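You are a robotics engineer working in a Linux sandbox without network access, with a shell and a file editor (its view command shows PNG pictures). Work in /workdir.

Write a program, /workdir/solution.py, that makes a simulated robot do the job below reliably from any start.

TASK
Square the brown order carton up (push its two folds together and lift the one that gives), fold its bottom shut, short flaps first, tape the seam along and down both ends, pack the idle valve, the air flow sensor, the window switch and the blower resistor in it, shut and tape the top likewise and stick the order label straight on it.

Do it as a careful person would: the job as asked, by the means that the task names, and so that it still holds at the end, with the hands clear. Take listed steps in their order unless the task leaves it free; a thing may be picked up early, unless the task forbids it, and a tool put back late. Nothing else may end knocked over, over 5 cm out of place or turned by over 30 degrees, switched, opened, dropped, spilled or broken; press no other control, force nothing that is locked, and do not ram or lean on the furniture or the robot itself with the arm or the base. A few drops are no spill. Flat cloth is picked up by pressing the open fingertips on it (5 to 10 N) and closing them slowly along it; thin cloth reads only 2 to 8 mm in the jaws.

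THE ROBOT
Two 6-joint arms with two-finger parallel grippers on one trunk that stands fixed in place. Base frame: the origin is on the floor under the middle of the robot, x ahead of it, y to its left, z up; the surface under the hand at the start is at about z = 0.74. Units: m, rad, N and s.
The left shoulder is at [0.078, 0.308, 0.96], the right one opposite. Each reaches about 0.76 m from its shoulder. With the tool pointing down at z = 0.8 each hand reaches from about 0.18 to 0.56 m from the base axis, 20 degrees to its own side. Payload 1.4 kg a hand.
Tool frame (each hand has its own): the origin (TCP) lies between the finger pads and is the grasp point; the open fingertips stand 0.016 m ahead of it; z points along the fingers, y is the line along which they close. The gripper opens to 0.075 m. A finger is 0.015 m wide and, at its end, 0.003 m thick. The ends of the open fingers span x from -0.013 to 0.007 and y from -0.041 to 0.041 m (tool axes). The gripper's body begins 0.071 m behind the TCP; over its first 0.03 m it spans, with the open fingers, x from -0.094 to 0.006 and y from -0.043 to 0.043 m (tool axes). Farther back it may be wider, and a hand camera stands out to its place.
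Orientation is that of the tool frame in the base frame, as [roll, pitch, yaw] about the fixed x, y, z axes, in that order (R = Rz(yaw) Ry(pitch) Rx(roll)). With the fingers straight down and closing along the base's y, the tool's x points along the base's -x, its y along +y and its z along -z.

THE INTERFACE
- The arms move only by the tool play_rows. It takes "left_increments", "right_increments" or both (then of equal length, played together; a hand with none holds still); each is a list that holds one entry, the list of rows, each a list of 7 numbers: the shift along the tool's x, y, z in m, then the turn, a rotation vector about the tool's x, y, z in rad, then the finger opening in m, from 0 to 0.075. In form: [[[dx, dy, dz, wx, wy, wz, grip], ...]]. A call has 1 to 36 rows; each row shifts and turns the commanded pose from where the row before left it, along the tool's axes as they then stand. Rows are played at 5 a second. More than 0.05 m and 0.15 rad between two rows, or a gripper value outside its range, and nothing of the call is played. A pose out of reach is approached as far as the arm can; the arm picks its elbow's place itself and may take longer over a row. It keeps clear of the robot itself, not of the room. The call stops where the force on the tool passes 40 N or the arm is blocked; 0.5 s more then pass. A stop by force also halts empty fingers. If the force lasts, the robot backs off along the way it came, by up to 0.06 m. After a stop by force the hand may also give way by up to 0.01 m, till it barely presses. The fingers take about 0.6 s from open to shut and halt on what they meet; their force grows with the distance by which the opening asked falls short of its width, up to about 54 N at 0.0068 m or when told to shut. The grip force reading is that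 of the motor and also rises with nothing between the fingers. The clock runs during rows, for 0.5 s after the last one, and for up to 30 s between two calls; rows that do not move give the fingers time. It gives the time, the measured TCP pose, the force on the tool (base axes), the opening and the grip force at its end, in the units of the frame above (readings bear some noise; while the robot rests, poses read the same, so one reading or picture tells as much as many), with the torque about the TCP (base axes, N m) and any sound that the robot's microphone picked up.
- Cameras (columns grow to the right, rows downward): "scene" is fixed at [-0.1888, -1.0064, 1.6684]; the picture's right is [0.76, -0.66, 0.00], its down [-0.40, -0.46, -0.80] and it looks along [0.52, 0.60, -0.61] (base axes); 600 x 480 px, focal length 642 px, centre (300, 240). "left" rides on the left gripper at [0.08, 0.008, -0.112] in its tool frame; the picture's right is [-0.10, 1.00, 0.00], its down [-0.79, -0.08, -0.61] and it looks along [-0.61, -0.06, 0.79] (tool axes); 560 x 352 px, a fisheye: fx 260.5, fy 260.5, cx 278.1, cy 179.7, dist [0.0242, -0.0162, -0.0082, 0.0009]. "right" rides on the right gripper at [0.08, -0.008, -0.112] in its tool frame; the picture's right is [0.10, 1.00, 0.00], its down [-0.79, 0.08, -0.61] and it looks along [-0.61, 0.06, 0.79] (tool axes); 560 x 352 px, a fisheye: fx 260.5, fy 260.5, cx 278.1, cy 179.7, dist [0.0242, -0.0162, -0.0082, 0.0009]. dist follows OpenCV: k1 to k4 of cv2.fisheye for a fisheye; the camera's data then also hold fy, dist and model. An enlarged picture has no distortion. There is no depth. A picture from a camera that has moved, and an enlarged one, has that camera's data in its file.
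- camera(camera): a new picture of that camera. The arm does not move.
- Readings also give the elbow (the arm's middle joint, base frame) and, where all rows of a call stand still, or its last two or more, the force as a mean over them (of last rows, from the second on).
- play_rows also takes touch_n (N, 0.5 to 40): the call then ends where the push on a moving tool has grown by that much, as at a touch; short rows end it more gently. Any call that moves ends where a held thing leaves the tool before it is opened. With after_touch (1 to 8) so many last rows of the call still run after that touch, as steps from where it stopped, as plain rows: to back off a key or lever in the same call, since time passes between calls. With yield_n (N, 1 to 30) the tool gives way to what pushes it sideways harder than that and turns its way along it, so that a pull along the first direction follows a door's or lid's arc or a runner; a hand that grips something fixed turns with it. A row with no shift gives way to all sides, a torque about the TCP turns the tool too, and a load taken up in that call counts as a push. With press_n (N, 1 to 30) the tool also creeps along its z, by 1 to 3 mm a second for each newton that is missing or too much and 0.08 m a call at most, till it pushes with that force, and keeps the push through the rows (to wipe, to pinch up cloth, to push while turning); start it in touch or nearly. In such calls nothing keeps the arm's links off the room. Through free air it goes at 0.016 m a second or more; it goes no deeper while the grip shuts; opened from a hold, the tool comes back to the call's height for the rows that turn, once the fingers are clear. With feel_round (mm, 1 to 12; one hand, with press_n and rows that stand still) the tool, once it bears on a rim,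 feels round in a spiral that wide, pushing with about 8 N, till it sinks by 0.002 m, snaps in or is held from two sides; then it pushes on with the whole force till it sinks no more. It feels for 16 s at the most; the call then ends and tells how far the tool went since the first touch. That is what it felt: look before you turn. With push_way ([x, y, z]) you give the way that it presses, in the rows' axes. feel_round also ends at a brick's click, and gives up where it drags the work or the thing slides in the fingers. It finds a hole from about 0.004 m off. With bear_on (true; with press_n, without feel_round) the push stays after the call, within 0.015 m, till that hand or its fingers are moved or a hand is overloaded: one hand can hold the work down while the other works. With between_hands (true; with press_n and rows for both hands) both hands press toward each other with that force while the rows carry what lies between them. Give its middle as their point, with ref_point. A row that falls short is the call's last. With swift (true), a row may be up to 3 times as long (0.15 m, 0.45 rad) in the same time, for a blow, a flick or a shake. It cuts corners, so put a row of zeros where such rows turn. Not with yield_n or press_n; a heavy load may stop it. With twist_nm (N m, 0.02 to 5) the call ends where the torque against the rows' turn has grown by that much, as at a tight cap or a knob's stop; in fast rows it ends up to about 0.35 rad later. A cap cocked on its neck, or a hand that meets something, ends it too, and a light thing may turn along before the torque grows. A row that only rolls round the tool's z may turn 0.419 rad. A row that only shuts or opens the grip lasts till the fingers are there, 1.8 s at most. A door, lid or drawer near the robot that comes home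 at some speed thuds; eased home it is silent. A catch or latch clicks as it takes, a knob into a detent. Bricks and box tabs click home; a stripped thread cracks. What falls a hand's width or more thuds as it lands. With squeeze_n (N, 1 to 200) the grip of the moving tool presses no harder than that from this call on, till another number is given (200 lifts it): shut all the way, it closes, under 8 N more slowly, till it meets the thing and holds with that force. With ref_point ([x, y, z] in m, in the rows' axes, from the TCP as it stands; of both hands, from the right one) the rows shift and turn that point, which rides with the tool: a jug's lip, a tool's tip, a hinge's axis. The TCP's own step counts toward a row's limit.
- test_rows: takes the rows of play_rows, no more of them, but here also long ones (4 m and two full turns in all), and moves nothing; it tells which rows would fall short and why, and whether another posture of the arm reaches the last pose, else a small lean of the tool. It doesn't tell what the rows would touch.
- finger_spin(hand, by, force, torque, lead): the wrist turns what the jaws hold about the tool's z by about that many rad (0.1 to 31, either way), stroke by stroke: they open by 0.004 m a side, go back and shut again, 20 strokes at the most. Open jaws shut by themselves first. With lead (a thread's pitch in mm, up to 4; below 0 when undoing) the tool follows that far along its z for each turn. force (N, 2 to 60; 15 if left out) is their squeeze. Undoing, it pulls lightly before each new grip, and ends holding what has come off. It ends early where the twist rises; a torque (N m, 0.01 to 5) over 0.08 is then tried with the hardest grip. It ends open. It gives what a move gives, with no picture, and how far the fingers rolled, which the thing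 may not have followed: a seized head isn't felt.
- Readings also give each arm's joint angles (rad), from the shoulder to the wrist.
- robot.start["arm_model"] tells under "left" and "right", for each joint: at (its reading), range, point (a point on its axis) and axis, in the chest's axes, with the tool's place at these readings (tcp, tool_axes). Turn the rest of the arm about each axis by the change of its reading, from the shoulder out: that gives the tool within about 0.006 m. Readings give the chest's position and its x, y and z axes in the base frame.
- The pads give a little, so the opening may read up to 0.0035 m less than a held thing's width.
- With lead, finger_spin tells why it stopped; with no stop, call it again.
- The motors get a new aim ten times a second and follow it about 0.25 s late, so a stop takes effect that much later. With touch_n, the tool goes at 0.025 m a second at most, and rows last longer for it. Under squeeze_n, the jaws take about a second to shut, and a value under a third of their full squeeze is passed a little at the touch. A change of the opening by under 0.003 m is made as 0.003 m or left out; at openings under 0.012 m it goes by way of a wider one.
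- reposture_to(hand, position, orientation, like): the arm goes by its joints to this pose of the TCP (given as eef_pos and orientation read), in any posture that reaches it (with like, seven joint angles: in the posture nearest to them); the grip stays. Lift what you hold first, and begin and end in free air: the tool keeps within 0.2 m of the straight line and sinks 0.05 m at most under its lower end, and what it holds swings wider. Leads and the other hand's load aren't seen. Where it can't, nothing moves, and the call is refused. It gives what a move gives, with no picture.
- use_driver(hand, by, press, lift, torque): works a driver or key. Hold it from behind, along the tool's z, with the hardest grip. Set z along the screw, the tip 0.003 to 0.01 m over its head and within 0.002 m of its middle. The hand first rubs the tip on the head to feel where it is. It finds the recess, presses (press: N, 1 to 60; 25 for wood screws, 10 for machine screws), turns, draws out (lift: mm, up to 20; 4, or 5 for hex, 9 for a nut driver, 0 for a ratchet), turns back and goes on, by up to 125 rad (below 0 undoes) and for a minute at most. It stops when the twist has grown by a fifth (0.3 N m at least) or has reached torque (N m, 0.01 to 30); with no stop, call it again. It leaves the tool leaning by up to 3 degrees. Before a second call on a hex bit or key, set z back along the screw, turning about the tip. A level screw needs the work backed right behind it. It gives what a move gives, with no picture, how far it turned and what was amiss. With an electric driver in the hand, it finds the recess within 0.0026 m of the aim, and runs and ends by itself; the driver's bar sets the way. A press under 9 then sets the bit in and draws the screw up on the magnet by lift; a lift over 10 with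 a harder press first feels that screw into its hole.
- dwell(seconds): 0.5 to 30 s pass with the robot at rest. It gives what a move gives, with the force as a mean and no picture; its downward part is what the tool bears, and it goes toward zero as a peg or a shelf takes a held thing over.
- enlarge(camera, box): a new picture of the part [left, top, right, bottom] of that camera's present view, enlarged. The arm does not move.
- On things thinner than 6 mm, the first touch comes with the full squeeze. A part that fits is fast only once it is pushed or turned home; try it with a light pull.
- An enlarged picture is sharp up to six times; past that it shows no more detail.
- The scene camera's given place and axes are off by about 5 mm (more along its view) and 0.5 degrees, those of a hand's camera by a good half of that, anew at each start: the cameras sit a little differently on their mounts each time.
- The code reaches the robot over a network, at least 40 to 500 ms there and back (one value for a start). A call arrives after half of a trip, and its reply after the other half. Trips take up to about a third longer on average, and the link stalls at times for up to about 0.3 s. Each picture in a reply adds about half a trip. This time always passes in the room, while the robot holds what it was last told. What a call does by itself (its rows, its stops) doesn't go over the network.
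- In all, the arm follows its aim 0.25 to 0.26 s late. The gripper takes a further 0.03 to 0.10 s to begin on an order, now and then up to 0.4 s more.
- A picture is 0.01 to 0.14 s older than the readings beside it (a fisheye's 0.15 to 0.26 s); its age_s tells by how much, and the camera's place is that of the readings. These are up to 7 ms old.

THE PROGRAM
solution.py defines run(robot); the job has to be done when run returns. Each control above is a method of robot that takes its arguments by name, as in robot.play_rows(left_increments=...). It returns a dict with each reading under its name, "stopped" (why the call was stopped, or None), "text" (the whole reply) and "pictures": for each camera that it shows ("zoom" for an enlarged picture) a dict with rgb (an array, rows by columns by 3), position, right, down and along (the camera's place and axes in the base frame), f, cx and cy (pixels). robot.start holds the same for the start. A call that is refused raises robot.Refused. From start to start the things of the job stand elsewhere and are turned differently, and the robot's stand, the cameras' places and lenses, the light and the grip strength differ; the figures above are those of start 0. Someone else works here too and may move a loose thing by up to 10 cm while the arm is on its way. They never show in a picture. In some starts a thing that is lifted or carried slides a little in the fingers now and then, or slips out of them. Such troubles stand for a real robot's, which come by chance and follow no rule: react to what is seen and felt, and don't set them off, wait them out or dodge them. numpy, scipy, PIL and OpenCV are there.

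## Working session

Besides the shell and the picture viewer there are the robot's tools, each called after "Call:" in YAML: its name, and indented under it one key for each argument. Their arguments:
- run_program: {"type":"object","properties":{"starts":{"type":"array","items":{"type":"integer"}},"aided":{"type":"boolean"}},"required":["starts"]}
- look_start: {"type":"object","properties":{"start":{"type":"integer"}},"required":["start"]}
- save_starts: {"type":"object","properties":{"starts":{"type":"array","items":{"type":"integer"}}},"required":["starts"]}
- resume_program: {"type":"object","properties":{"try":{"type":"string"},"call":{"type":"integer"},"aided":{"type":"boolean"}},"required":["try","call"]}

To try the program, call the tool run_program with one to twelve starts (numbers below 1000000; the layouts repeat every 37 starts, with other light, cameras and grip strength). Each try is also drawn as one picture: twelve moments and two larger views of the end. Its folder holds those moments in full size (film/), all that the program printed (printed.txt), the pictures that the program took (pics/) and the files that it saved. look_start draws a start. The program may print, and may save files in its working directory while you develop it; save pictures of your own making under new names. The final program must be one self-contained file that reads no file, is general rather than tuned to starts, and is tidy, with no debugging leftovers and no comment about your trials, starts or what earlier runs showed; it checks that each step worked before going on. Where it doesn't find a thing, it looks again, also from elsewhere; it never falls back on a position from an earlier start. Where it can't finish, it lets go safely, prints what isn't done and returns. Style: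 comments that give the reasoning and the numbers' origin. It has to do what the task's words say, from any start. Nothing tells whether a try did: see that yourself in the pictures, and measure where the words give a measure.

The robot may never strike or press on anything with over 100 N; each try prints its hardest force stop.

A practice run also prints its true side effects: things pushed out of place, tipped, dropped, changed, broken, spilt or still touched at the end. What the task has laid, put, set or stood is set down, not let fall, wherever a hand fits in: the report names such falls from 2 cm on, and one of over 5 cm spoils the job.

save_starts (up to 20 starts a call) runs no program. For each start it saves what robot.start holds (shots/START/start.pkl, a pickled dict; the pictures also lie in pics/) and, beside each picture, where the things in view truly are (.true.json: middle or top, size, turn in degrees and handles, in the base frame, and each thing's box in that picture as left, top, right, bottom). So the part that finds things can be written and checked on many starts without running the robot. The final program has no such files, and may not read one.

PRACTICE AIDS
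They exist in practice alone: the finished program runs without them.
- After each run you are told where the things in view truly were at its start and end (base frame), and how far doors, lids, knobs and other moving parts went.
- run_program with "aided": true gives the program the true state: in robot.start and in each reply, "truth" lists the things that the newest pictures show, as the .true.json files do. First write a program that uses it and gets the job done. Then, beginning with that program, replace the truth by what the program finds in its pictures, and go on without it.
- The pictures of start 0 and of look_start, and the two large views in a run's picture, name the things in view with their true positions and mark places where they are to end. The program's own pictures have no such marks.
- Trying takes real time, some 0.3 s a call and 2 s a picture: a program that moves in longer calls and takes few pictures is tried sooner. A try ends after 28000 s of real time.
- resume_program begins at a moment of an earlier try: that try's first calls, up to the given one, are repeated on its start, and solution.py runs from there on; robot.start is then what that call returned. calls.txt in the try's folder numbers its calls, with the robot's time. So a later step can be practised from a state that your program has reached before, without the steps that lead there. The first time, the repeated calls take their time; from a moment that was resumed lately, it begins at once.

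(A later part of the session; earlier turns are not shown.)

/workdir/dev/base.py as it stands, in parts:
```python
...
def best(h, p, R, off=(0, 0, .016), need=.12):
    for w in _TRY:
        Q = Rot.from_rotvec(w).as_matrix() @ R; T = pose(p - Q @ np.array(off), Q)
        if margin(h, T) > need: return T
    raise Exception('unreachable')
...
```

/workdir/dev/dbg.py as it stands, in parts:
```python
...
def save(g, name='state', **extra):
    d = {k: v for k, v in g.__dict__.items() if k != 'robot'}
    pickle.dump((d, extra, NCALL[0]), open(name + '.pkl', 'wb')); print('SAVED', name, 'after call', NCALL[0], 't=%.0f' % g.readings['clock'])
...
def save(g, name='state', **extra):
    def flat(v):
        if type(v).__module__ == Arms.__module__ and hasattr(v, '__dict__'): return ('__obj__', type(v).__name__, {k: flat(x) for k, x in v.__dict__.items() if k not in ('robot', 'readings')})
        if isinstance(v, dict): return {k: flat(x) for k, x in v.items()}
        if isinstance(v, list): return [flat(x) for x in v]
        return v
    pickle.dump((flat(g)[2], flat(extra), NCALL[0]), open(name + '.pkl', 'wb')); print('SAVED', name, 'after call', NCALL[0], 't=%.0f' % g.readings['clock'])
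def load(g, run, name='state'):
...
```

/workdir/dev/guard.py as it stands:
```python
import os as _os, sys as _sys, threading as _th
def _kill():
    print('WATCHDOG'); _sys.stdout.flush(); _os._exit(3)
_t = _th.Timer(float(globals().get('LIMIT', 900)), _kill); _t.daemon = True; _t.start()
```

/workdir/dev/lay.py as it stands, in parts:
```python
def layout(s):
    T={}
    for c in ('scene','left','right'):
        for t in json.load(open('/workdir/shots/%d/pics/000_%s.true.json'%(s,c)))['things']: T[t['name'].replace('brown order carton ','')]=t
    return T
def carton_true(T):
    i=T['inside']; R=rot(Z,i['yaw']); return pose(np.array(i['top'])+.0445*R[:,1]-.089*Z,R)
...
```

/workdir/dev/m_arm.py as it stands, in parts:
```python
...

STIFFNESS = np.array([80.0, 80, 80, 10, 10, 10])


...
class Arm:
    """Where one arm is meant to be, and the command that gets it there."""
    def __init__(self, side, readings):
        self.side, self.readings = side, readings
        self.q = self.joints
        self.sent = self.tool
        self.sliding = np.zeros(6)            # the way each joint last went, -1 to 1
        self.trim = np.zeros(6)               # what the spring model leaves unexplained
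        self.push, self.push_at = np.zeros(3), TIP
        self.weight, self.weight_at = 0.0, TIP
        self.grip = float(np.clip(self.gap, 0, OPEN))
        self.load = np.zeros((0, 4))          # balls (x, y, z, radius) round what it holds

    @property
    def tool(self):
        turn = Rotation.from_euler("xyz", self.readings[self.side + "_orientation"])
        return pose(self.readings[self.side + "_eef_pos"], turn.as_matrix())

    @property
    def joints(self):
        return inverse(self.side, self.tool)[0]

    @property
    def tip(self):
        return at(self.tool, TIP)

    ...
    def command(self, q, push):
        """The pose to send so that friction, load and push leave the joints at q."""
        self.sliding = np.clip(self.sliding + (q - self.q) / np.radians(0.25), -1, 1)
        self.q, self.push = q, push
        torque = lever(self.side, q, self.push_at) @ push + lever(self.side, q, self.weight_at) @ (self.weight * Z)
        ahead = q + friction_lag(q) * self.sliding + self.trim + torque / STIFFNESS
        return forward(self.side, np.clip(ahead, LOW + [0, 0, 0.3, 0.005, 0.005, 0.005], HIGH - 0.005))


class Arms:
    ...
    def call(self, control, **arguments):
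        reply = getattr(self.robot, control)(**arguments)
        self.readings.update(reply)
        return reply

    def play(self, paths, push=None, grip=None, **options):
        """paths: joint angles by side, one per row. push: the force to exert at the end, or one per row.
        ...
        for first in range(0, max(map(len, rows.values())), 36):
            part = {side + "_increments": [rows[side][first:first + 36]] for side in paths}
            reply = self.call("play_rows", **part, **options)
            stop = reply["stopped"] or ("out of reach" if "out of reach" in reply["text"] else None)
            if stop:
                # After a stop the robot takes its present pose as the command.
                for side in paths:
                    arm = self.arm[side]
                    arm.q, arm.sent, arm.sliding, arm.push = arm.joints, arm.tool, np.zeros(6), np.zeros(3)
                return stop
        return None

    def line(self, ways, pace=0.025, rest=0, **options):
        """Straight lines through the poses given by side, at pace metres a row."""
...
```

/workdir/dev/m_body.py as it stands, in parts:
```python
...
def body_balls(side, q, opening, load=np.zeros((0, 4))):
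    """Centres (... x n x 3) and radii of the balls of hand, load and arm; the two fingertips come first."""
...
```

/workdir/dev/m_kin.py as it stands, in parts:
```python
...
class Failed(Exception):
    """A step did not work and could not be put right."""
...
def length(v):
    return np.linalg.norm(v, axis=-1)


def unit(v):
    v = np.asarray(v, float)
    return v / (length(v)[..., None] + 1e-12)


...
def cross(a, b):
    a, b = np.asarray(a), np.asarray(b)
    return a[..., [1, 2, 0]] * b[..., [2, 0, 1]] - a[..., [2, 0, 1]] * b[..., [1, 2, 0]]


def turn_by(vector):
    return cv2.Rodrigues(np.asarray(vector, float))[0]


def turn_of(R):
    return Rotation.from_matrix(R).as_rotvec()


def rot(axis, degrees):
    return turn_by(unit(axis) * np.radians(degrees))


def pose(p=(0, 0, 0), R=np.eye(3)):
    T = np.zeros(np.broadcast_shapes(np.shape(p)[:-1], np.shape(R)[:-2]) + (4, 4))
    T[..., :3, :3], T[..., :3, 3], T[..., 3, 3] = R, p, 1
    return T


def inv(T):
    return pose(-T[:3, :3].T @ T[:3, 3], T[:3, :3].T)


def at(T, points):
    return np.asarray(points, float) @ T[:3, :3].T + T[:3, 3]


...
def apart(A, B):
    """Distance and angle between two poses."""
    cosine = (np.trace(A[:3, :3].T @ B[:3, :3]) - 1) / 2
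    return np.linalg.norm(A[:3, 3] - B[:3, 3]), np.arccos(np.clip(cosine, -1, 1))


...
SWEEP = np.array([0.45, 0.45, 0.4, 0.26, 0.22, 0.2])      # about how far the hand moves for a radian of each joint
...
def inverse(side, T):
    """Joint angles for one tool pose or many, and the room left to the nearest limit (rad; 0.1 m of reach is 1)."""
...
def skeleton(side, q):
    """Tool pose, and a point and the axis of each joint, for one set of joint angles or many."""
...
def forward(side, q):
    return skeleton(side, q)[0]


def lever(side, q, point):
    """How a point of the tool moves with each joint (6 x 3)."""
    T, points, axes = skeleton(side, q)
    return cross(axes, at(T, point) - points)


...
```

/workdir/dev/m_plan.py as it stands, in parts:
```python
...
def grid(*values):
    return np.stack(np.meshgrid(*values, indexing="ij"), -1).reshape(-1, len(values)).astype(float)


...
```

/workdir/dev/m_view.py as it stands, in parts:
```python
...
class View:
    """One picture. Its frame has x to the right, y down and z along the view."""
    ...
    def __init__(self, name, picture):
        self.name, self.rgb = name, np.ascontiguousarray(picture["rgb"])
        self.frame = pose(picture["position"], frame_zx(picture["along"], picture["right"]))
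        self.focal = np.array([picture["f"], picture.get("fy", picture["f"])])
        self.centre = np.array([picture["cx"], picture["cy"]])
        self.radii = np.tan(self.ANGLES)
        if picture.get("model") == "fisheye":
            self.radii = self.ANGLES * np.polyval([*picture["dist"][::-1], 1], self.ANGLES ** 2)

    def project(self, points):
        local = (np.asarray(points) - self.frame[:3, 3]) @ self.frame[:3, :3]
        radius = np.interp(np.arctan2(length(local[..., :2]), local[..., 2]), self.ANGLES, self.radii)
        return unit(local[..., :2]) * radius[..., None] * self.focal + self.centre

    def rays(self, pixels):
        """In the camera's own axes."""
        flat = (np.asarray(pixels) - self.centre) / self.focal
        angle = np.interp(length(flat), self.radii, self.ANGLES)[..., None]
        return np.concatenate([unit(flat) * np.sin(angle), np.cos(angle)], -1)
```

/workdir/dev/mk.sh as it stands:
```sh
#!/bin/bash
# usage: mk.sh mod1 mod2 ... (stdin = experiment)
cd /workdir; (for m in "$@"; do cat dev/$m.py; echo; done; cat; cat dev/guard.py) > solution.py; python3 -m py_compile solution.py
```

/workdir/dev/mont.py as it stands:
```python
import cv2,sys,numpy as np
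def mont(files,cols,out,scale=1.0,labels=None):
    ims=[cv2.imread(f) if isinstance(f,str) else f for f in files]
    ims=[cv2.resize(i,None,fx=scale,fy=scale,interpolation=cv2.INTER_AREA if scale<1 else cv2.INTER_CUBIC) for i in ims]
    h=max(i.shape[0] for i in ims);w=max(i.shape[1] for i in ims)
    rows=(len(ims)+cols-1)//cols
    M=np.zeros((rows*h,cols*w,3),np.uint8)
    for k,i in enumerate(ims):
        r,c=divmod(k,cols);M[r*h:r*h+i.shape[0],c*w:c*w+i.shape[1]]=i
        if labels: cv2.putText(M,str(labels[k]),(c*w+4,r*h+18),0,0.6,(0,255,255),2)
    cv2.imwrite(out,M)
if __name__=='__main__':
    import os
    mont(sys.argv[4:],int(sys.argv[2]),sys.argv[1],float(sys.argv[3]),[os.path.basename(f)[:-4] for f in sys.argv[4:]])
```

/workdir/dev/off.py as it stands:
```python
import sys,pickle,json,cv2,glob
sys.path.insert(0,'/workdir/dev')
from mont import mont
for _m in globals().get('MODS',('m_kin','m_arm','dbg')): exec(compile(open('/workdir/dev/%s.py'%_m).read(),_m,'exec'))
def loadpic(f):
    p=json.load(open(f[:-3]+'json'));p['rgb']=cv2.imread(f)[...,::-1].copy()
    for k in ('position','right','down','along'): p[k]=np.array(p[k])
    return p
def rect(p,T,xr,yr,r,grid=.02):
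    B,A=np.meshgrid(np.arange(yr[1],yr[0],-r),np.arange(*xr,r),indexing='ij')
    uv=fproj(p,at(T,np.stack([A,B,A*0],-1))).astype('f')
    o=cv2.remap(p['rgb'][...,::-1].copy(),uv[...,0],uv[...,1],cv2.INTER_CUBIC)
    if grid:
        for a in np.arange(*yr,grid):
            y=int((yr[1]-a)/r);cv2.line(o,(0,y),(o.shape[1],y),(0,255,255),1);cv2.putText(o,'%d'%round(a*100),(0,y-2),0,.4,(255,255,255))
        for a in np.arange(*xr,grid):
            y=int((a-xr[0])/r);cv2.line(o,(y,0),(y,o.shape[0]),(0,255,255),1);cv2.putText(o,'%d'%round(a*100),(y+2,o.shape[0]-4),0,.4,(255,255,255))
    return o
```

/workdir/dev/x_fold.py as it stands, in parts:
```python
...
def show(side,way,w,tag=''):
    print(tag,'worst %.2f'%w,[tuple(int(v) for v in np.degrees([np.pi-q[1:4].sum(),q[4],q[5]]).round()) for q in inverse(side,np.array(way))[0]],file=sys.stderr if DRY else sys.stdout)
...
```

```bash
cd /workdir && python3 - <<'E'
s=open('dev/m_arm.py').read()
s=s.replace('''STIFFNESS = np.array([80.0, 80, 80, 10, 10, 10])
''','''STIFFNESS = np.array([76, 76, 76, 9.6, 9.4, 10])
# Beyond the motors, unseen by the readings, a joint has some play and sags for each metre of the
# hand's lever. These two come from matching the hand cameras' pictures over many postures.
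PLAY = np.radians([0.16, 0.03, 0, 0, 0.09, 0.09])
SAG, HAND_BALANCE = np.radians([0, 1.0, 1.2, 3.2, 6.0, 0]), np.array([-0.04, 0, -0.13])
''')
s=s.replace('''        self.q = self.joints
        self.sent = self.tool
        self.sliding = np.zeros(6)            # the way each joint last went, -1 to 1
''','''        self.offset = np.zeros(6)             # how far each joint truly lies from its reading
        self.mount = pose()                   # and the camera from its given place
        self.sliding = np.zeros(6)            # the way each joint last went, -1 to 1
        self.q, self.sent = self.joints, self.reading
''')
s=s.replace('''    def tool(self):
        turn =''','''    def reading(self):
        turn =''')
s=s.replace('''    @property
    def joints(self):
        return inverse(self.side, self.tool)[0]
''','''    def unread(self, q):
        return self.offset - PLAY * self.sliding - SAG * lever(self.side, q, HAND_BALANCE)[:, 2]

    @property
    def joints(self):
        q = inverse(self.side, self.reading)[0]
        return q + self.unread(q)

    @property
    def tool(self):
        return forward(self.side, self.joints)
''')
s=s.replace("ahead = q + friction_lag","ahead = q - self.unread(q) + friction_lag")
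s=s.replace("arm.joints, arm.tool, np.zeros(6)","arm.joints, arm.reading, np.zeros(6)")
open('dev/m_arm.py','w').write(s)
E
cat > dev/m_eyes.py <<'E'

# ------------------------------------------------------------------ looking round
# The readings are off by a degree or two in every joint, anew at each start. Both hands
# first take pictures from these postures (degrees; left, right). They stay 0.12 m over the table
# and short of the sheet's stand, see all of the table twice, and tell the joints' errors apart.

TOUR = np.radians([[[-35, 5, 80, 60, -40, -105], [-55, -5, 95, 75, 30, -10]],
                   [[-65, 30, 60, 65, 20, -35], [-55, -5, 140, 10, 45, 10]],
                   [[-30, -5, 90, 70, 0, -5], [-20, -40, 120, 60, 20, 40]],
                   [[-75, 0, 145, 35, 75, 60], [-30, -45, 130, 30, -5, -20]],
                   [[-25, -10, 75, 70, -10, -80], [25, -5, 110, 75, -30, -25]],
                   [[10, -25, 105, 50, -40, -5], [55, 0, 70, 75, -10, -10]],
                   [[30, -15, 140, 30, -35, -50], [50, 20, 55, 75, -25, 60]]])


def matched_rays(views):
    """For each two views, the rays to the features that both show."""
    sift, found, pairs = cv2.SIFT_create(1500, contrastThreshold=0.02), [], {}
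    for view in views:
        points, looks = sift.detectAndCompute(cv2.cvtColor(view.rgb, cv2.COLOR_RGB2GRAY), np.uint8(~view.hidden))
        if len(points) < 2:
            raise Failed("a hand's camera shows nothing")
        found.append((view.rays([point.pt for point in points]), np.sqrt(looks / looks.sum(1, keepdims=True))))
    for i, j in zip(*np.triu_indices(len(views), 1)):
        alike = found[i][1] @ found[j][1].T
        best, (second, first) = alike.argmax(1), np.partition(alike, -2, 1)[:, -2:].T
        sure = (1 - first < 0.6 * (1 - second)) & (alike.argmax(0)[best] == np.arange(len(best)))
        if sure.sum() >= 15:
            pairs[i, j] = found[i][0][sure], found[j][0][best[sure]]
    return pairs


def calibrate(views):
    """The joint offsets and camera mounts with which matched rays meet; the views' frames are put right too.
    Gives six offsets and the mount's shift and turn for each arm."""
    pairs, count = matched_rays(views), len(views)
    # The spread of each unknown, as the robot's description has it; each single posture may be off by 0.06 degrees.
    spread = np.r_[np.tile([0.025] * 6 + [0.003, 0.003, 0.006] + [0.005] * 3, 2), [0.001] * 6 * count]
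    mounts = [inv(forward(view.name, view.joints)) @ view.frame for view in views]
    errors = np.zeros(len(spread))
    for tolerance in (0.05, 0.02, 0.008, 0.004, 0.002, 0.002, 0.002):
        effects = np.zeros((count, 6, len(errors)))       # of each unknown on each camera's place and turn
        for k, view in enumerate(views):
            arm, own = 12 * SIDES.index(view.name) + np.arange(12), 24 + 6 * k + np.arange(6)
            tool, points, axes = skeleton(view.name, view.joints + errors[arm[:6]] + errors[own])
            view.frame = tool @ mounts[k] @ pose(errors[arm[6:9]], turn_by(errors[arm[9:]]))
            effects[k][:, arm[:6]] = effects[k][:, own] = np.c_[cross(axes, view.frame[:3, 3] - points), axes].T
            effects[k][:3, arm[6:9]] = effects[k][3:, arm[9:]] = view.frame[:3, :3]
        curvature, slope = np.diag(spread ** -2), errors / spread ** 2
        for (i, j), (a, b) in pairs.items():
            a, b = a @ views[i].frame[:3, :3].T, b @ views[j].frame[:3, :3].T
            base = views[i].frame[:3, 3] - views[j].frame[:3, 3]
            scale = np.hypot(length(cross(a, base)), length(cross(b, base)))
            miss = cross(a, b) @ base / scale
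            shift = cross(a, b) - np.outer(cross(a, b) @ unit(base), unit(base))
            rows = np.c_[shift, cross(a, cross(b, base)), -shift, cross(b, cross(base, a))] / scale[:, None]
            weighed = rows.T / (1 + (miss / tolerance) ** 2) ** 2 / 0.002 ** 2
            effect = np.vstack(effects[[i, j]])
            curvature += effect.T @ (weighed @ rows) @ effect
            slope += effect.T @ (weighed @ miss)
        errors -= np.linalg.solve(curvature, slope)
    return errors[:24].reshape(2, 12)


class Seeing(Planner):

    def look(self, side):
        arm = self.arm[side]
        view = View(side, self.call("camera", camera=side)["pictures"][side])
        view.joints, view.frame = arm.joints, arm.tool @ inv(arm.reading) @ view.frame @ arm.mount
        for body in self.arm.values():
            centres, radii = body_balls(body.side, body.joints, body.gap, body.load)
            view.hide(centres, radii)
        return view

    def survey(self):
        """Pictures of the whole table, which also calibrate the arms."""
        views = []
        for side in SIDES:
            self.line({side: pose(0.03 * Z) @ self.arm[side].aim @ pose(R=rot(Y, -15))}, grip={side: 0})
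        for postures in TOUR:
            rows = 3 + int(max(np.abs((q - self.arm[side].q) * SWEEP).max() for side, q in zip(SIDES, postures)) / 0.03)
            if self.play({side: [*np.linspace(self.arm[side].q, q, rows), q, q] for side, q in zip(SIDES, postures)}):
                raise Failed("the arms are blocked")
            views += [self.look(side) for side in SIDES]
        for arm, errors in zip(self.arm.values(), calibrate(views)):
            arm.offset, arm.mount = errors[:6], pose(errors[6:9], turn_by(errors[9:]))
            arm.q = arm.q + arm.offset
        return views
E
cat >> dev/m_view.py <<'E'

    def hide(self, centres, radii):
        """Mark what these balls cover; those that hold the camera itself cover nothing."""
        local = (centres - self.frame[:3, 3]) @ self.frame[:3, :3]
        ahead = length(local) > radii + 0.05
        cones = np.arcsin((radii[ahead] + 0.005) / length(local[ahead]))
        self.hidden |= (self.all_rays @ np.float32(unit(local[ahead]).T) > np.cos(cones)).any(-1)
E
python3 - <<'E'
s=open('/workdir/dev/m_view.py').read()
s=s.replace('''self.ANGLES ** 2)
''','''self.ANGLES ** 2)
        self.all_rays = np.float32(self.rays(np.indices(self.rgb.shape[:2])[::-1].transpose(1, 2, 0)))
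        self.hidden = self.all_rays[..., 2] < 0.5         # a fisheye's picture ends 60 degrees off its axis
''')
open('/workdir/dev/m_view.py','w').write(s)
E
cat >> dev/dbg.py <<'E'
def dumpviews(views,name):
    pickle.dump([{k:v for k,v in w.__dict__.items() if k in ('name','rgb','frame','focal','centre','radii','hidden','joints')} for w in views],open(name+'.pkl','wb'))
def loadviews(f):
    out=[]
    for d in pickle.load(open(f,'rb')):
        v=object.__new__(View); v.__dict__.update(d); v.all_rays=np.float32(v.rays(np.indices(v.rgb.shape[:2])[::-1].transpose(1,2,0))); out.append(v)
    return out
E
echo m_kin m_arm m_body m_plan m_view m_eyes m_carton m_fold m_carry m_tape dbg x_fold > dev/mods
python3 - <<'E'
import os;os.chdir('/workdir')
MODS=('m_kin','m_arm','m_body','m_plan','m_view','m_eyes','dbg','lay');exec(open('dev/off.py').read())
for s in range(37):
    st=pickle.load(open('shots/%d/start.pkl'%s,'rb'));A=[Arm(h,st) for h in SIDES]
    w=[[body_balls(h,a.q*(1-t)+q*t,.075) for h,a,q in zip(SIDES,A,TOUR[0])] for t in np.linspace(0,1,20)]
    print(s,A[0].tip.round(2),A[1].tip.round(2),'minz %.2f maxx %.2f gap %.2f'%(min((c[:19,2]-r[:19]).min() for x in w for c,r in x),max((c[:,0]+r).max() for x in w for c,r in x),min((cdist(a[0],b[0])-a[1][:,None]-b[1]).min() for a,b in w)),end=' | ' if s%2==0 else '\n')
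E
```

```text
0 [0.29 0.41 0.97] [ 0.37 -0.3   0.94] minz 0.94 maxx 0.52 gap 0.28 | 1 [0.29 0.41 0.94] [ 0.33 -0.21  0.94] minz 0.94 maxx 0.49 gap 0.28
2 [0.29 0.41 0.96] [ 0.33 -0.2   0.94] minz 0.94 maxx 0.49 gap 0.28 | 3 [0.31 0.36 0.94] [ 0.34 -0.36  0.96] minz 0.94 maxx 0.49 gap 0.28
4 [0.31 0.36 0.93] [ 0.29 -0.31  0.93] minz 0.93 maxx 0.48 gap 0.28 | 5 [0.39 0.43 0.93] [ 0.3  -0.25  0.97] minz 0.93 maxx 0.54 gap 0.28
6 [0.3  0.39 0.93] [ 0.31 -0.25  0.97] minz 0.93 maxx 0.48 gap 0.28 | 7 [0.3  0.4  0.98] [ 0.3  -0.25  1.  ] minz 0.98 maxx 0.48 gap 0.28
8 [0.29 0.42 0.93] [ 0.33 -0.21  0.93] minz 0.93 maxx 0.49 gap 0.28 | 9 [0.33 0.22 0.96] [ 0.26 -0.06  0.97] minz 0.96 maxx 0.48 gap 0.14
10 [0.28 0.42 0.93] [ 0.37 -0.29  0.94] minz 0.93 maxx 0.52 gap 0.28 | 11 [0.28 0.19 1.  ] [ 0.3  -0.13  0.93] minz 0.93 maxx 0.48 gap 0.18
12 [0.26 0.29 0.94] [ 0.27 -0.04  0.94] minz 0.94 maxx 0.49 gap 0.20 | 13 [0.34 0.51 0.93] [ 0.36 -0.15  0.93] minz 0.93 maxx 0.53 gap 0.28
14 [0.3  0.38 0.96] [ 0.29 -0.27  0.93] minz 0.93 maxx 0.48 gap 0.28 | 15 [0.34 0.2  0.93] [ 0.35 -0.17  0.93] minz 0.93 maxx 0.51 gap 0.23
16 [0.31 0.36 0.94] [ 0.32 -0.37  1.  ] minz 0.94 maxx 0.48 gap 0.28 | 17 [0.29 0.56 0.93] [ 0.26 -0.09  0.99] minz 0.93 maxx 0.52 gap 0.28
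18 [0.3  0.4  0.93] [ 0.32 -0.23  0.98] minz 0.93 maxx 0.48 gap 0.28 | 19 [0.26 0.47 0.98] [ 0.32 -0.09  0.93] minz 0.93 maxx 0.50 gap 0.28
20 [0.28 0.43 0.94] [ 0.29 -0.17  0.96] minz 0.94 maxx 0.48 gap 0.28 | 21 [0.37 0.46 0.93] [ 0.28 -0.17  0.98] minz 0.93 maxx 0.53 gap 0.28
22 [0.31 0.54 0.93] [ 0.32 -0.1   0.93] minz 0.93 maxx 0.52 gap 0.28 | 23 [0.25 0.47 0.94] [ 0.31 -0.13  0.94] minz 0.94 maxx 0.48 gap 0.28
24 [0.36 0.48 0.93] [ 0.35 -0.24  0.93] minz 0.93 maxx 0.53 gap 0.28 | 25 [0.29 0.42 0.96] [ 0.37 -0.26  0.93] minz 0.93 maxx 0.52 gap 0.28
26 [0.31 0.25 0.97] [ 0.32 -0.08  0.93] minz 0.93 maxx 0.51 gap 0.19 | 27 [0.32 0.23 0.96] [ 0.29 -0.4   0.94] minz 0.94 maxx 0.47 gap 0.28
28 [0.29 0.42 0.94] [ 0.31 -0.24  0.94] minz 0.94 maxx 0.48 gap 0.28 | 29 [0.28 0.43 0.94] [ 0.32 -0.23  0.94] minz 0.94 maxx 0.48 gap 0.28
30 [0.3  0.26 0.99] [ 0.26 -0.05  0.99] minz 0.99 maxx 0.48 gap 0.17 | 31 [0.29 0.4  0.95] [ 0.32 -0.24  0.99] minz 0.94 maxx 0.48 gap 0.28
32 [0.31 0.36 0.94] [ 0.29 -0.27  0.97] minz 0.94 maxx 0.48 gap 0.28 | 33 [0.29 0.4  0.94] [ 0.27 -0.19  0.99] minz 0.94 maxx 0.48 gap 0.28
34 [0.35 0.49 0.93] [ 0.32 -0.22  0.97] minz 0.93 maxx 0.53 gap 0.28 | 35 [0.36 0.47 0.93] [ 0.31 -0.24  0.96] minz 0.93 maxx 0.53 gap 0.28
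36 [0.3  0.39 0.98] [ 0.29 -0.27  0.99] minz 0.98 maxx 0.48 gap 0.28 | 
```

```bash
cd /workdir && python3 - <<'E'
s=open('dev/m_eyes.py').read()
s=s.replace('''        for side in SIDES:
            self.line({side: pose(0.03 * Z) @ self.arm[side].aim @ pose(R=rot(Y, -15))}, grip={side: 0})
''','''        for arm in self.arm.values():
            arm.grip = 0
''')
open('dev/m_eyes.py','w').write(s)
E
cat > tmp/run.py <<'E'
def run(robot):
    g=Seeing(robot); views=g.survey(); dumpviews(views,'views'); save(g,'survey')
    for a in g.arm.values(): print(np.degrees(a.offset).round(2),(a.mount[:3,3]*1000).round(1),np.degrees(turn_of(a.mount[:3,:3])).round(2))
E
dev/mk.sh $(cat dev/mods) < tmp/run.py && (cd tmp; timeout 300 python3 ../dev/dry.py)
```

```text
dry ok
```

Call:
run_program:
  starts: [12,3,23,20,7,30]
  aided: true

```text
start 12: the program ran to its end; ended at 41 s after 22 calls; force stops 0; side effects: none; picture: runs/050_start12/film.png
truly, at the start (base frame, m): idle valve middle [0.483, 0.214, 0.759], turned 80.0 degrees; brown order carton inside top [0.418, 0.004, 0.829], turned -80.0 degrees; air flow sensor middle [0.234, 0.353, 0.754], turned 81.0 degrees; window switch middle [0.346, 0.389, 0.756], turned 45.0 degrees; blower resistor middle [0.275, 0.27, 0.756], turned 174.0 degrees; order label middle [0.566, 0.279, 0.816], turned -80.0 degrees; brown order carton front bottom flap middle [0.37, -0.005, 0.743], turned to 0.0 degrees (shut 90.0, open 0.0); brown order carton left bottom flap middle [0.367, 0.03, 0.749], turned to 0.0 degrees (shut 90.0, open 0.0); brown order carton back bottom flap middle [0.4, -0.172, 0.752], turned to 0.0 degrees (shut 90.0, open 0.0); brown order carton left wall middle [0.456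, 0.046, 0.749], turned to 2.0 degrees (shut 90.0, open 0.0); brown order carton right bottom flap middle [0.41, -0.206, 0.746], turned to -0.0 degrees (shut 90.0, open 0.0); brown order carton back wall middle [0.492, -0.155, 0.752], turned to 178.0 degrees (shut 90.0, open 0.0); brown order carton right wall middle [0.498, -0.19, 0.746], turned to 2.0 degrees (shut 90.0, open 0.0); brown order carton left top flap middle [0.544, 0.062, 0.749], turned to 0.0 degrees (shut 90.0, open 0.0); brown order carton front top flap middle [0.554, 0.028, 0.743], turned to 0.0 degrees (shut 90.0, open 0.0); label feeder middle [0.592, 0.284, 0.778], turned -80.0 degrees
truly, at the end (base frame, m): brown order carton middle [0.462, 0.012, 0.743], turned -80.0 degrees; idle valve middle [0.483, 0.214, 0.759], turned 80.0 degrees; brown order carton inside top [0.418, 0.004, 0.829], turned -80.0 degrees; air flow sensor middle [0.234, 0.353, 0.754], turned 81.0 degrees; window switch middle [0.346, 0.389, 0.756], turned 45.0 degrees; blower resistor middle [0.275, 0.27, 0.756], turned 174.0 degrees; order label middle [0.566, 0.279, 0.816], turned -80.0 degrees; label feeder middle [0.592, 0.284, 0.778], turned -80.0 degrees; brown order carton left bottom flap middle [0.367, 0.03, 0.749], turned to 0.0 degrees (shut 90.0, open 0.0); brown order carton left wall middle [0.456, 0.046, 0.749], turned to 2.0 degrees (shut 90.0, open 0.0); brown order carton front bottom flap middle [0.37, -0.005, 0.743], turned to 0.0 degrees (shut 90.0, open 0.0); brown order carton left top flap middle [0.544, 0.062, 0.749], turned to 0.0 degrees (shut 90.0, open 0.0); brown order carton front top flap middle [0.554, 0.028, 0.743], turned to 0.0 degrees (shut 90.0, open 0.0); brown order carton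 back bottom flap middle [0.4, -0.172, 0.752], turned to 0.0 degrees (shut 90.0, open 0.0); brown order carton back wall middle [0.492, -0.155, 0.752], turned to 178.0 degrees (shut 90.0, open 0.0); brown order carton right bottom flap middle [0.41, -0.206, 0.746], turned to -0.0 degrees (shut 90.0, open 0.0)
truly, parts that move: brown order carton front bottom flap turns from 90 (shut) to 0 (open) degrees: 0 at the start, 0 to 0 on the way, 0 at the end; brown order carton left bottom flap turns from 90 (shut) to 0 (open) degrees: 0 at the start, 0 to 0 on the way, 0 at the end; brown order carton back bottom flap turns from 90 (shut) to 0 (open) degrees: 0 at the start, 0 to 0 on the way, 0 at the end; brown order carton left wall turns from 90 (shut) to 0 (open) degrees: 2 at the start, 2 to 2 on the way, 2 at the end; brown order carton right bottom flap turns from 90 (shut) to 0 (open) degrees: -0 at the start, -0 to -0 on the way, -0 at the end; brown order carton back wall turns from 90 (shut) to 0 (open) degrees: 178 at the start, 178 to 178 on the way, 178 at the end; brown order carton right wall turns from 90 (shut) to 0 (open) degrees: 2 at the start, 2 to 2 on the way, 2 at the end; brown order carton left top flap turns from 90 (shut) to 0 (open) degrees: 0 at the start, 0 to 0 on the way, 0 at the end
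SAVED survey after call 22 t=41
[ 1.26 -0.1   0.76  2.2   0.57  0.78] [-0.8  1.   8.1] [-0.34  0.    0.05]
[ 1.84 -0.22 -0.16 -0.78 -0.77 -0.13] [ 0.5  1.5 -1.1] [-0.26  0.03  0.01]

start 3: the program ran to its end; ended at 39 s after 22 calls; force stops 0; side effects: none; picture: runs/050_start3/film.png
truly, at the start (base frame, m): brown order carton middle [0.402, -0.369, 0.745], turned -110.0 degrees; idle valve middle [0.398, 0.056, 0.761], turned 34.0 degrees; brown order carton inside top [0.36, -0.354, 0.832], turned -110.0 degrees; air flow sensor middle [0.337, -0.088, 0.756], turned 26.0 degrees; window switch middle [0.632, -0.018, 0.759], turned -141.0 degrees; blower resistor middle [0.469, -0.097, 0.758], turned 140.0 degrees; order label middle [0.642, -0.147, 0.818], turned -105.0 degrees; brown order carton left bottom flap middle [0.33, -0.305, 0.752], turned to 0.0 degrees (shut 90.0, open 0.0); brown order carton front bottom flap middle [0.314, -0.337, 0.745], turned to 0.0 degrees (shut 90.0, open 0.0); brown order carton left wall middle [0.414, -0.336, 0.752], turned to 2.0 degrees (shut 90.0, open 0.0); brown order carton back bottom flap middle [0.256, -0.496, 0.755], turned to 0.0 degrees (shut 90.0, open 0.0); brown order carton back wall middle [0.344, -0.529, 0.755], turned to 178.0 degrees (shut 90.0, open 0.0); brown order carton left top flap middle [0.499, -0.367, 0.752], turned to 0.0 degrees (shut 90.0, open 0.0); brown order carton front top flap middle [0.49, -0.402, 0.745], turned to 0.0 degrees (shut 90.0, open 0.0); brown order carton back top flap middle [0.432, -0.561, 0.755], turned to 0.0 degrees (shut 90.0, open 0.0); label feeder middle [0.667, -0.154, 0.781], turned -105.0 degrees
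truly, at the end (base frame, m): brown order carton middle [0.402, -0.369, 0.745], turned -110.0 degrees; idle valve middle [0.398, 0.056, 0.761], turned 34.0 degrees; brown order carton inside top [0.36, -0.354, 0.832], turned -110.0 degrees; air flow sensor middle [0.337, -0.088, 0.756], turned 26.0 degrees; window switch middle [0.632, -0.018, 0.759], turned -141.0 degrees; blower resistor middle [0.469, -0.097, 0.758], turned 140.0 degrees; order label middle [0.642, -0.147, 0.818], turned -105.0 degrees
truly, parts that move: brown order carton left bottom flap turns from 90 (shut) to 0 (open) degrees: 0 at the start, 0 to 0 on the way, 0 at the end; brown order carton front bottom flap turns from 90 (shut) to 0 (open) degrees: 0 at the start, 0 to 0 on the way, 0 at the end; brown order carton left wall turns from 90 (shut) to 0 (open) degrees: 2 at the start, 2 to 2 on the way, 2 at the end; brown order carton back bottom flap turns from 90 (shut) to 0 (open) degrees: 0 at the start, 0 to 0 on the way, 0 at the end; brown order carton back wall turns from 90 (shut) to 0 (open) degrees: 178 at the start, 178 to 178 on the way, 178 at the end; brown order carton left top flap turns from 90 (shut) to 0 (open) degrees: 0 at the start, 0 to 0 on the way, 0 at the end; brown order carton front top flap turns from 90 (shut) to 0 (open) degrees: 0 at the start, 0 to 0 on the way, 0 at the end; brown order carton back top flap turns from 90 (shut) to 0 (open) degrees: 0 at the start, 0 to 0 on the way, 0 at the end
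SAVED survey after call 22 t=38
[ 1.13 -0.06  0.44 -2.62 -0.16 -2.19] [ 0.1 -0.7  5.5] [ 0.03  0.03 -0.09]
[ 1.57 -0.02 -0.21 -3.92 -1.11  1.51] [ 1.  -0.5  3.1] [ 0.09 -0.15 -0.05]

start 23: the program ran to its end; ended at 40 s after 22 calls; force stops 0; side effects: none; picture: runs/050_start23/film.png
truly, at the start (base frame, m): brown order carton middle [0.437, -0.13, 0.744], turned 2.0 degrees; idle valve middle [0.369, 0.198, 0.76], turned 168.0 degrees; brown order carton inside top [0.438, -0.175, 0.83], turned 2.0 degrees; air flow sensor middle [0.323, 0.104, 0.755], turned -137.0 degrees; window switch middle [0.492, 0.129, 0.757], turned -70.0 degrees; blower resistor middle [0.48, 0.248, 0.757], turned -179.0 degrees; order label middle [0.602, 0.204, 0.817], turned -74.0 degrees; brown order carton left wall middle [0.402, -0.131, 0.751], turned to 2.0 degrees (shut 90.0, open 0.0); brown order carton left top flap middle [0.399, -0.041, 0.751], turned to 0.0 degrees (shut 90.0, open 0.0); brown order carton left bottom flap middle [0.405, -0.221, 0.751], turned to 0.0 degrees (shut 90.0, open 0.0); brown order carton front top flap middle [0.434, -0.036, 0.744], turned to 0.0 degrees (shut 90.0, open 0.0); brown order carton front bottom flap middle [0.44, -0.224, 0.744], turned to 0.0 degrees (shut 90.0, open 0.0); brown order carton back wall middle [0.607, -0.124, 0.754], turned to 178.0 degrees (shut 90.0, open 0.0); brown order carton back top flap middle [0.603, -0.03, 0.754], turned to 0.0 degrees (shut 90.0, open 0.0); brown order carton back bottom flap middle [0.61, -0.218, 0.754], turned to 0.0 degrees (shut 90.0, open 0.0); brown order carton right top flap middle [0.639, -0.033, 0.747], turned to -0.0 degrees (shut 90.0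, open 0.0)
truly, at the end (base frame, m): brown order carton middle [0.437, -0.13, 0.744], turned 2.0 degrees; idle valve middle [0.369, 0.198, 0.76], turned 168.0 degrees; brown order carton inside top [0.438, -0.175, 0.83], turned 2.0 degrees; air flow sensor middle [0.323, 0.104, 0.755], turned -137.0 degrees; window switch middle [0.492, 0.129, 0.757], turned -70.0 degrees; blower resistor middle [0.48, 0.248, 0.757], turned -179.0 degrees; order label middle [0.602, 0.204, 0.817], turned -74.0 degrees; label feeder middle [0.627, 0.212, 0.779], turned -74.0 degrees; brown order carton left top flap middle [0.399, -0.041, 0.751], turned to 0.0 degrees (shut 90.0, open 0.0); brown order carton front top flap middle [0.434, -0.036, 0.744], turned to 0.0 degrees (shut 90.0, open 0.0); brown order carton left wall middle [0.402, -0.131, 0.751], turned to 2.0 degrees (shut 90.0, open 0.0); brown order carton left bottom flap middle [0.405, -0.221, 0.751], turned to 0.0 degrees (shut 90.0, open 0.0); brown order carton back top flap middle [0.603, -0.03, 0.754], turned to 0.0 degrees (shut 90.0, open 0.0); brown order carton front bottom flap middle [0.44, -0.224, 0.744], turned to 0.0 degrees (shut 90.0, open 0.0); brown order carton back wall middle [0.607, -0.124, 0.754], turned to 178.0 degrees (shut 90.0, open 0.0)
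truly, parts that move: brown order carton left wall turns from 90 (shut) to 0 (open) degrees: 2 at the start, 2 to 2 on the way, 2 at the end; brown order carton left top flap turns from 90 (shut) to 0 (open) degrees: 0 at the start, 0 to 0 on the way, 0 at the end; brown order carton left bottom flap turns from 90 (shut) to 0 (open) degrees: 0 at the start, 0 to 0 on the way, 0 at the end; brown order carton front top flap turns from 90 (shut) to 0 (open) degrees: 0 at the start, 0 to 0 on the way, 0 at the end; brown order carton front bottom flap turns from 90 (shut) to 0 (open) degrees: 0 at the start, 0 to 0 on the way, 0 at the end; brown order carton back wall turns from 90 (shut) to 0 (open) degrees: 178 at the start, 178 to 178 on the way, 178 at the end; brown order carton back top flap turns from 90 (shut) to 0 (open) degrees: 0 at the start, 0 to 0 on the way, 0 at the end; brown order carton back bottom flap turns from 90 (shut) to 0 (open) degrees: 0 at the start, 0 to 0 on the way, 0 at the end
SAVED survey after call 22 t=40
[ 0.97  0.42  0.03  3.54 -1.18 -0.79] [ 0.3  2.  -1.1] [-0.24  0.   -0.01]
[ 1.67 -0.12  0.19  0.68 -2.21  0.83] [-2.1 -0.9 -0.2] [-0.46  0.13  0.18]

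start 20: the program ran to its end; ended at 46 s after 22 calls; force stops 0; side effects: none; picture: runs/050_start20/film.png
truly, at the start (base frame, m): brown order carton middle [0.519, -0.246, 0.745], turned -87.0 degrees; idle valve middle [0.554, 0.025, 0.761], turned 127.0 degrees; brown order carton inside top [0.475, -0.248, 0.831], turned -87.0 degrees; air flow sensor middle [0.643, 0.179, 0.756], turned -126.0 degrees; window switch middle [0.443, 0.12, 0.758], turned -14.0 degrees; blower resistor middle [0.409, 0.038, 0.758], turned -79.0 degrees; order label middle [0.734, 0.016, 0.818], turned -127.0 degrees; brown order carton left bottom flap middle [0.428, -0.215, 0.752], turned to 0.0 degrees (shut 90.0, open 0.0); brown order carton front bottom flap middle [0.426, -0.251, 0.745], turned to 0.0 degrees (shut 90.0, open 0.0); brown order carton left wall middle [0.518, -0.211, 0.752], turned to 2.0 degrees (shut 90.0, open 0.0); brown order carton back bottom flap middle [0.434, -0.42, 0.754], turned to 0.0 degrees (shut 90.0, open 0.0); brown order carton left top flap middle [0.607, -0.206, 0.752], turned to 0.0 degrees (shut 90.0, open 0.0); brown order carton front top flap middle [0.613, -0.241, 0.745], turned to 0.0 degrees (shut 90.0, open 0.0); brown order carton back wall middle [0.528, -0.416, 0.754], turned to 178.0 degrees (shut 90.0, open 0.0)
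truly, at the end (base frame, m): brown order carton middle [0.519, -0.246, 0.745], turned -87.0 degrees; idle valve middle [0.554, 0.025, 0.761], turned 127.0 degrees; brown order carton inside top [0.475, -0.248, 0.831], turned -87.0 degrees; air flow sensor middle [0.643, 0.179, 0.756], turned -126.0 degrees; window switch middle [0.443, 0.12, 0.758], turned -14.0 degrees; blower resistor middle [0.409, 0.038, 0.758], turned -79.0 degrees; order label middle [0.734, 0.016, 0.818], turned -127.0 degrees; brown order carton left bottom flap middle [0.428, -0.215, 0.752], turned to 0.0 degrees (shut 90.0, open 0.0); brown order carton left wall middle [0.518, -0.211, 0.752], turned to 2.0 degrees (shut 90.0, open 0.0); brown order carton front bottom flap middle [0.426, -0.251, 0.745], turned to 0.0 degrees (shut 90.0, open 0.0)
truly, parts that move: brown order carton left bottom flap turns from 90 (shut) to 0 (open) degrees: 0 at the start, 0 to 0 on the way, 0 at the end; brown order carton front bottom flap turns from 90 (shut) to 0 (open) degrees: 0 at the start, 0 to 0 on the way, 0 at the end; brown order carton left wall turns from 90 (shut) to 0 (open) degrees: 2 at the start, 2 to 2 on the way, 2 at the end; brown order carton back bottom flap turns from 90 (shut) to 0 (open) degrees: 0 at the start, 0 to 0 on the way, 0 at the end; brown order carton left top flap turns from 90 (shut) to 0 (open) degrees: 0 at the start, 0 to 0 on the way, 0 at the end; brown order carton front top flap turns from 90 (shut) to 0 (open) degrees: 0 at the start, 0 to 0 on the way, 0 at the end; brown order carton back wall turns from 90 (shut) to 0 (open) degrees: 178 at the start, 178 to 178 on the way, 178 at the end; brown order carton right bottom flap turns from 90 (shut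) to 0 (open) degrees: -0 at the start, -0 to -0 on the way, -0 at the end
SAVED survey after call 22 t=45
[ 0.37  0.48  0.04  3.    0.54 -0.86] [ 1.5  3.  -2.8] [-0.03  0.3   0.19]
[-0.3   0.45 -0.81  3.22  2.11 -0.77] [ 1.1 -0.5  3.3] [-0.43  0.22  0.08]

start 7: the program ran to its end; ended at 41 s after 22 calls; force stops 0; side effects: none; picture: runs/050_start7/film.png
truly, at the start (base frame, m): brown order carton middle [0.531, -0.285, 0.74], turned -94.0 degrees; idle valve middle [0.547, 0.054, 0.756], turned 69.0 degrees; brown order carton inside top [0.487, -0.282, 0.827], turned -94.0 degrees; air flow sensor middle [0.49, -0.086, 0.751], turned -179.0 degrees; window switch middle [0.432, 0.034, 0.754], turned 156.0 degrees; blower resistor middle [0.586, -0.106, 0.753], turned -73.0 degrees; order label middle [0.75, -0.051, 0.814], turned -101.0 degrees; brown order carton left bottom flap middle [0.444, -0.243, 0.747], turned to 0.0 degrees (shut 90.0, open 0.0); brown order carton front bottom flap middle [0.438, -0.278, 0.74], turned to 0.0 degrees (shut 90.0, open 0.0); brown order carton back bottom flap middle [0.425, -0.447, 0.75], turned to 0.0 degrees (shut 90.0, open 0.0); brown order carton left wall middle [0.534, -0.25, 0.747], turned to 2.0 degrees (shut 90.0, open 0.0); brown order carton back wall middle [0.519, -0.454, 0.75], turned to 178.0 degrees (shut 90.0, open 0.0); brown order carton left top flap middle [0.624, -0.256, 0.747], turned to 0.0 degrees (shut 90.0, open 0.0); brown order carton front top flap middle [0.625, -0.292, 0.74], turned to 0.0 degrees (shut 90.0, open 0.0)
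truly, at the end (base frame, m): brown order carton middle [0.531, -0.285, 0.74], turned -94.0 degrees; idle valve middle [0.547, 0.054, 0.756], turned 69.0 degrees; brown order carton inside top [0.487, -0.282, 0.827], turned -94.0 degrees; air flow sensor middle [0.49, -0.086, 0.751], turned -179.0 degrees; window switch middle [0.432, 0.034, 0.754], turned 156.0 degrees; blower resistor middle [0.586, -0.106, 0.753], turned -73.0 degrees; order label middle [0.75, -0.051, 0.814], turned -101.0 degrees
truly, parts that move: brown order carton left bottom flap turns from 90 (shut) to 0 (open) degrees: 0 at the start, 0 to 0 on the way, 0 at the end; brown order carton front bottom flap turns from 90 (shut) to 0 (open) degrees: 0 at the start, 0 to 0 on the way, 0 at the end; brown order carton back bottom flap turns from 90 (shut) to 0 (open) degrees: 0 at the start, 0 to 0 on the way, 0 at the end; brown order carton left wall turns from 90 (shut) to 0 (open) degrees: 2 at the start, 2 to 2 on the way, 2 at the end; brown order carton back wall turns from 90 (shut) to 0 (open) degrees: 178 at the start, 178 to 178 on the way, 178 at the end; brown order carton left top flap turns from 90 (shut) to 0 (open) degrees: 0 at the start, 0 to 0 on the way, 0 at the end; brown order carton front top flap turns from 90 (shut) to 0 (open) degrees: 0 at the start, 0 to 0 on the way, 0 at the end; brown order carton back top flap turns from 90 (shut) to 0 (open) degrees: 0 at the start, 0 to 0 on the way, 0 at the end
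SAVED survey after call 22 t=40
[ 0.3  -0.82  0.74 -0.25  0.94 -5.24] [-0.5  1.8 -0.6] [-0.16  0.07 -0.17]
[ 0.78  0.36 -1.23  0.27  0.01  7.2 ] [-0.3  0.5  2.6] [-0.03 -0.12  0.28]

start 30: the program ran to its end; ended at 42 s after 22 calls; force stops 0; side effects: none; picture: runs/050_start30/film.png
truly, at the start (base frame, m): brown order carton middle [0.443, -0.031, 0.751], turned -74.0 degrees; idle valve middle [0.505, 0.176, 0.767], turned 6.0 degrees; brown order carton inside top [0.4, -0.044, 0.838], turned -74.0 degrees; air flow sensor middle [0.359, 0.157, 0.762], turned 101.0 degrees; window switch middle [0.435, 0.275, 0.765], turned 8.0 degrees; blower resistor middle [0.329, 0.39, 0.764], turned 59.0 degrees; order label middle [0.571, 0.306, 0.824], turned -73.0 degrees; brown order carton left bottom flap middle [0.347, -0.023, 0.758], turned to 0.0 degrees (shut 90.0, open 0.0); brown order carton front bottom flap middle [0.353, -0.058, 0.751], turned to 0.0 degrees (shut 90.0, open 0.0); brown order carton left wall middle [0.433, 0.002, 0.758], turned to 2.0 degrees (shut 90.0, open 0.0); brown order carton back bottom flap middle [0.401, -0.221, 0.761], turned to 0.0 degrees (shut 90.0, open 0.0); brown order carton left top flap middle [0.52, 0.028, 0.758], turned to 0.0 degrees (shut 90.0, open 0.0); brown order carton back wall middle [0.491, -0.194, 0.761], turned to 178.0 degrees (shut 90.0, open 0.0); label feeder middle [0.596, 0.314, 0.787], turned -73.0 degrees; brown order carton front top flap middle [0.533, -0.005, 0.751], turned to 0.0 degrees (shut 90.0, open 0.0); brown order carton back top flap middle [0.581, -0.168, 0.761], turned to 0.0 degrees (shut 90.0, open 0.0)
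truly, at the end (base frame, m): brown order carton middle [0.443, -0.031, 0.751], turned -74.0 degrees; idle valve middle [0.505, 0.176, 0.767], turned 6.0 degrees; brown order carton inside top [0.4, -0.044, 0.838], turned -74.0 degrees; air flow sensor middle [0.359, 0.157, 0.762], turned 101.0 degrees; window switch middle [0.435, 0.275, 0.765], turned 8.0 degrees; blower resistor middle [0.329, 0.39, 0.764], turned 59.0 degrees; order label middle [0.571, 0.306, 0.824], turned -73.0 degrees; label feeder middle [0.596, 0.314, 0.787], turned -73.0 degrees; brown order carton left bottom flap middle [0.347, -0.023, 0.758], turned to 0.0 degrees (shut 90.0, open 0.0); brown order carton left wall middle [0.433, 0.002, 0.758], turned to 2.0 degrees (shut 90.0, open 0.0); brown order carton front bottom flap middle [0.353, -0.058, 0.751], turned to 0.0 degrees (shut 90.0, open 0.0); brown order carton left top flap middle [0.52, 0.028, 0.758], turned to 0.0 degrees (shut 90.0, open 0.0); brown order carton front top flap middle [0.533, -0.005, 0.751], turned to 0.0 degrees (shut 90.0, open 0.0); brown order carton back bottom flap middle [0.401, -0.221, 0.761], turned to 0.0 degrees (shut 90.0, open 0.0); brown order carton back wall middle [0.491, -0.194, 0.761], turned to 178.0 degrees (shut 90.0, open 0.0)
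truly, parts that move: brown order carton left bottom flap turns from 90 (shut) to 0 (open) degrees: 0 at the start, 0 to 0 on the way, 0 at the end; brown order carton front bottom flap turns from 90 (shut) to 0 (open) degrees: 0 at the start, 0 to 0 on the way, 0 at the end; brown order carton left wall turns from 90 (shut) to 0 (open) degrees: 2 at the start, 2 to 2 on the way, 2 at the end; brown order carton back bottom flap turns from 90 (shut) to 0 (open) degrees: 0 at the start, 0 to 0 on the way, 0 at the end; brown order carton left top flap turns from 90 (shut) to 0 (open) degrees: 0 at the start, 0 to 0 on the way, 0 at the end; brown order carton back wall turns from 90 (shut) to 0 (open) degrees: 178 at the start, 178 to 178 on the way, 178 at the end; brown order carton front top flap turns from 90 (shut) to 0 (open) degrees: 0 at the start, 0 to 0 on the way, 0 at the end; brown order carton back top flap turns from 90 (shut) to 0 (open) degrees: 0 at the start, 0 to 0 on the way, 0 at the end
SAVED survey after call 22 t=42
[-0.37  0.17  0.31 -2.23  0.2   4.42] [-0.3 -1.7 -4.5] [-0.51  0.05  0.29]
[ 0.2   0.19  0.35 -1.53 -1.06 -0.78] [ 1.3  1.  -4.1] [-0.4   0.16  0.06]
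```

```bash
cd /workdir && sed -i 's/np.tile(\[0.025\] \* 6 + \[0.003, 0.003, 0.006\] + \[0.005\] \* 3, 2)/np.tile([0.02, 0.008, 0.008, 0.06, 0.04, 0.06] + [0.002, 0.002, 0.006] + [0.005] * 3, 2)/' dev/m_eyes.py && cat > tmp/v1.py <<'E'
MODS=open('dev/mods').read().split()+['lay'];exec(open('dev/off.py').read())
out=[]
for s in (12,3,23,20,7,30):
    V=loadviews('runs/050_start%d/views.pkl'%s);L=layout(s);C=carton_true(L);r=.002
    G=grid(np.arange(1.0,.1,-r),np.arange(.6,-.9,-r),[C[2,3]+.01]).reshape(450,750,3);acc=[]
    for v in V:
        uv=np.float32(v.project(G));im=cv2.remap(v.rgb,uv,None,cv2.INTER_LINEAR).astype('f');im[cv2.remap(np.uint8(~v.hidden),uv,None,0)==0]=np.nan;acc.append(im)
    o=np.nan_to_num(np.nanmedian(acc,0)).astype('u1')[...,::-1].copy()
    px=lambda P:np.int32(np.c_[(.6-P[:,1])/r,(1-P[:,0])/r]*16)
    cv2.polylines(o,[px(at(C,[[-.12,-.1355,0],[.29,-.1355,0],[.29,.1355,0],[-.12,.1355,0]]))],True,(0,255,0),1,cv2.LINE_AA,4)
    out.append(o)
cv2.imwrite('tmp/a.png',np.vstack([np.hstack(out[i:i+2]) for i in (0,2,4)]))
cv2.imwrite('tmp/b.png',cv2.resize(np.vstack([np.hstack([np.where(v.hidden[...,None],v.rgb//2+np.uint8([0,60,0]),v.rgb)[...,::-1] for v in V[i:i+4]]) for i in (0,4,8)]),None,fx=.65,fy=.65))
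E
python3 tmp/v1.py 2>/dev/null
```

```text
(no output)
```

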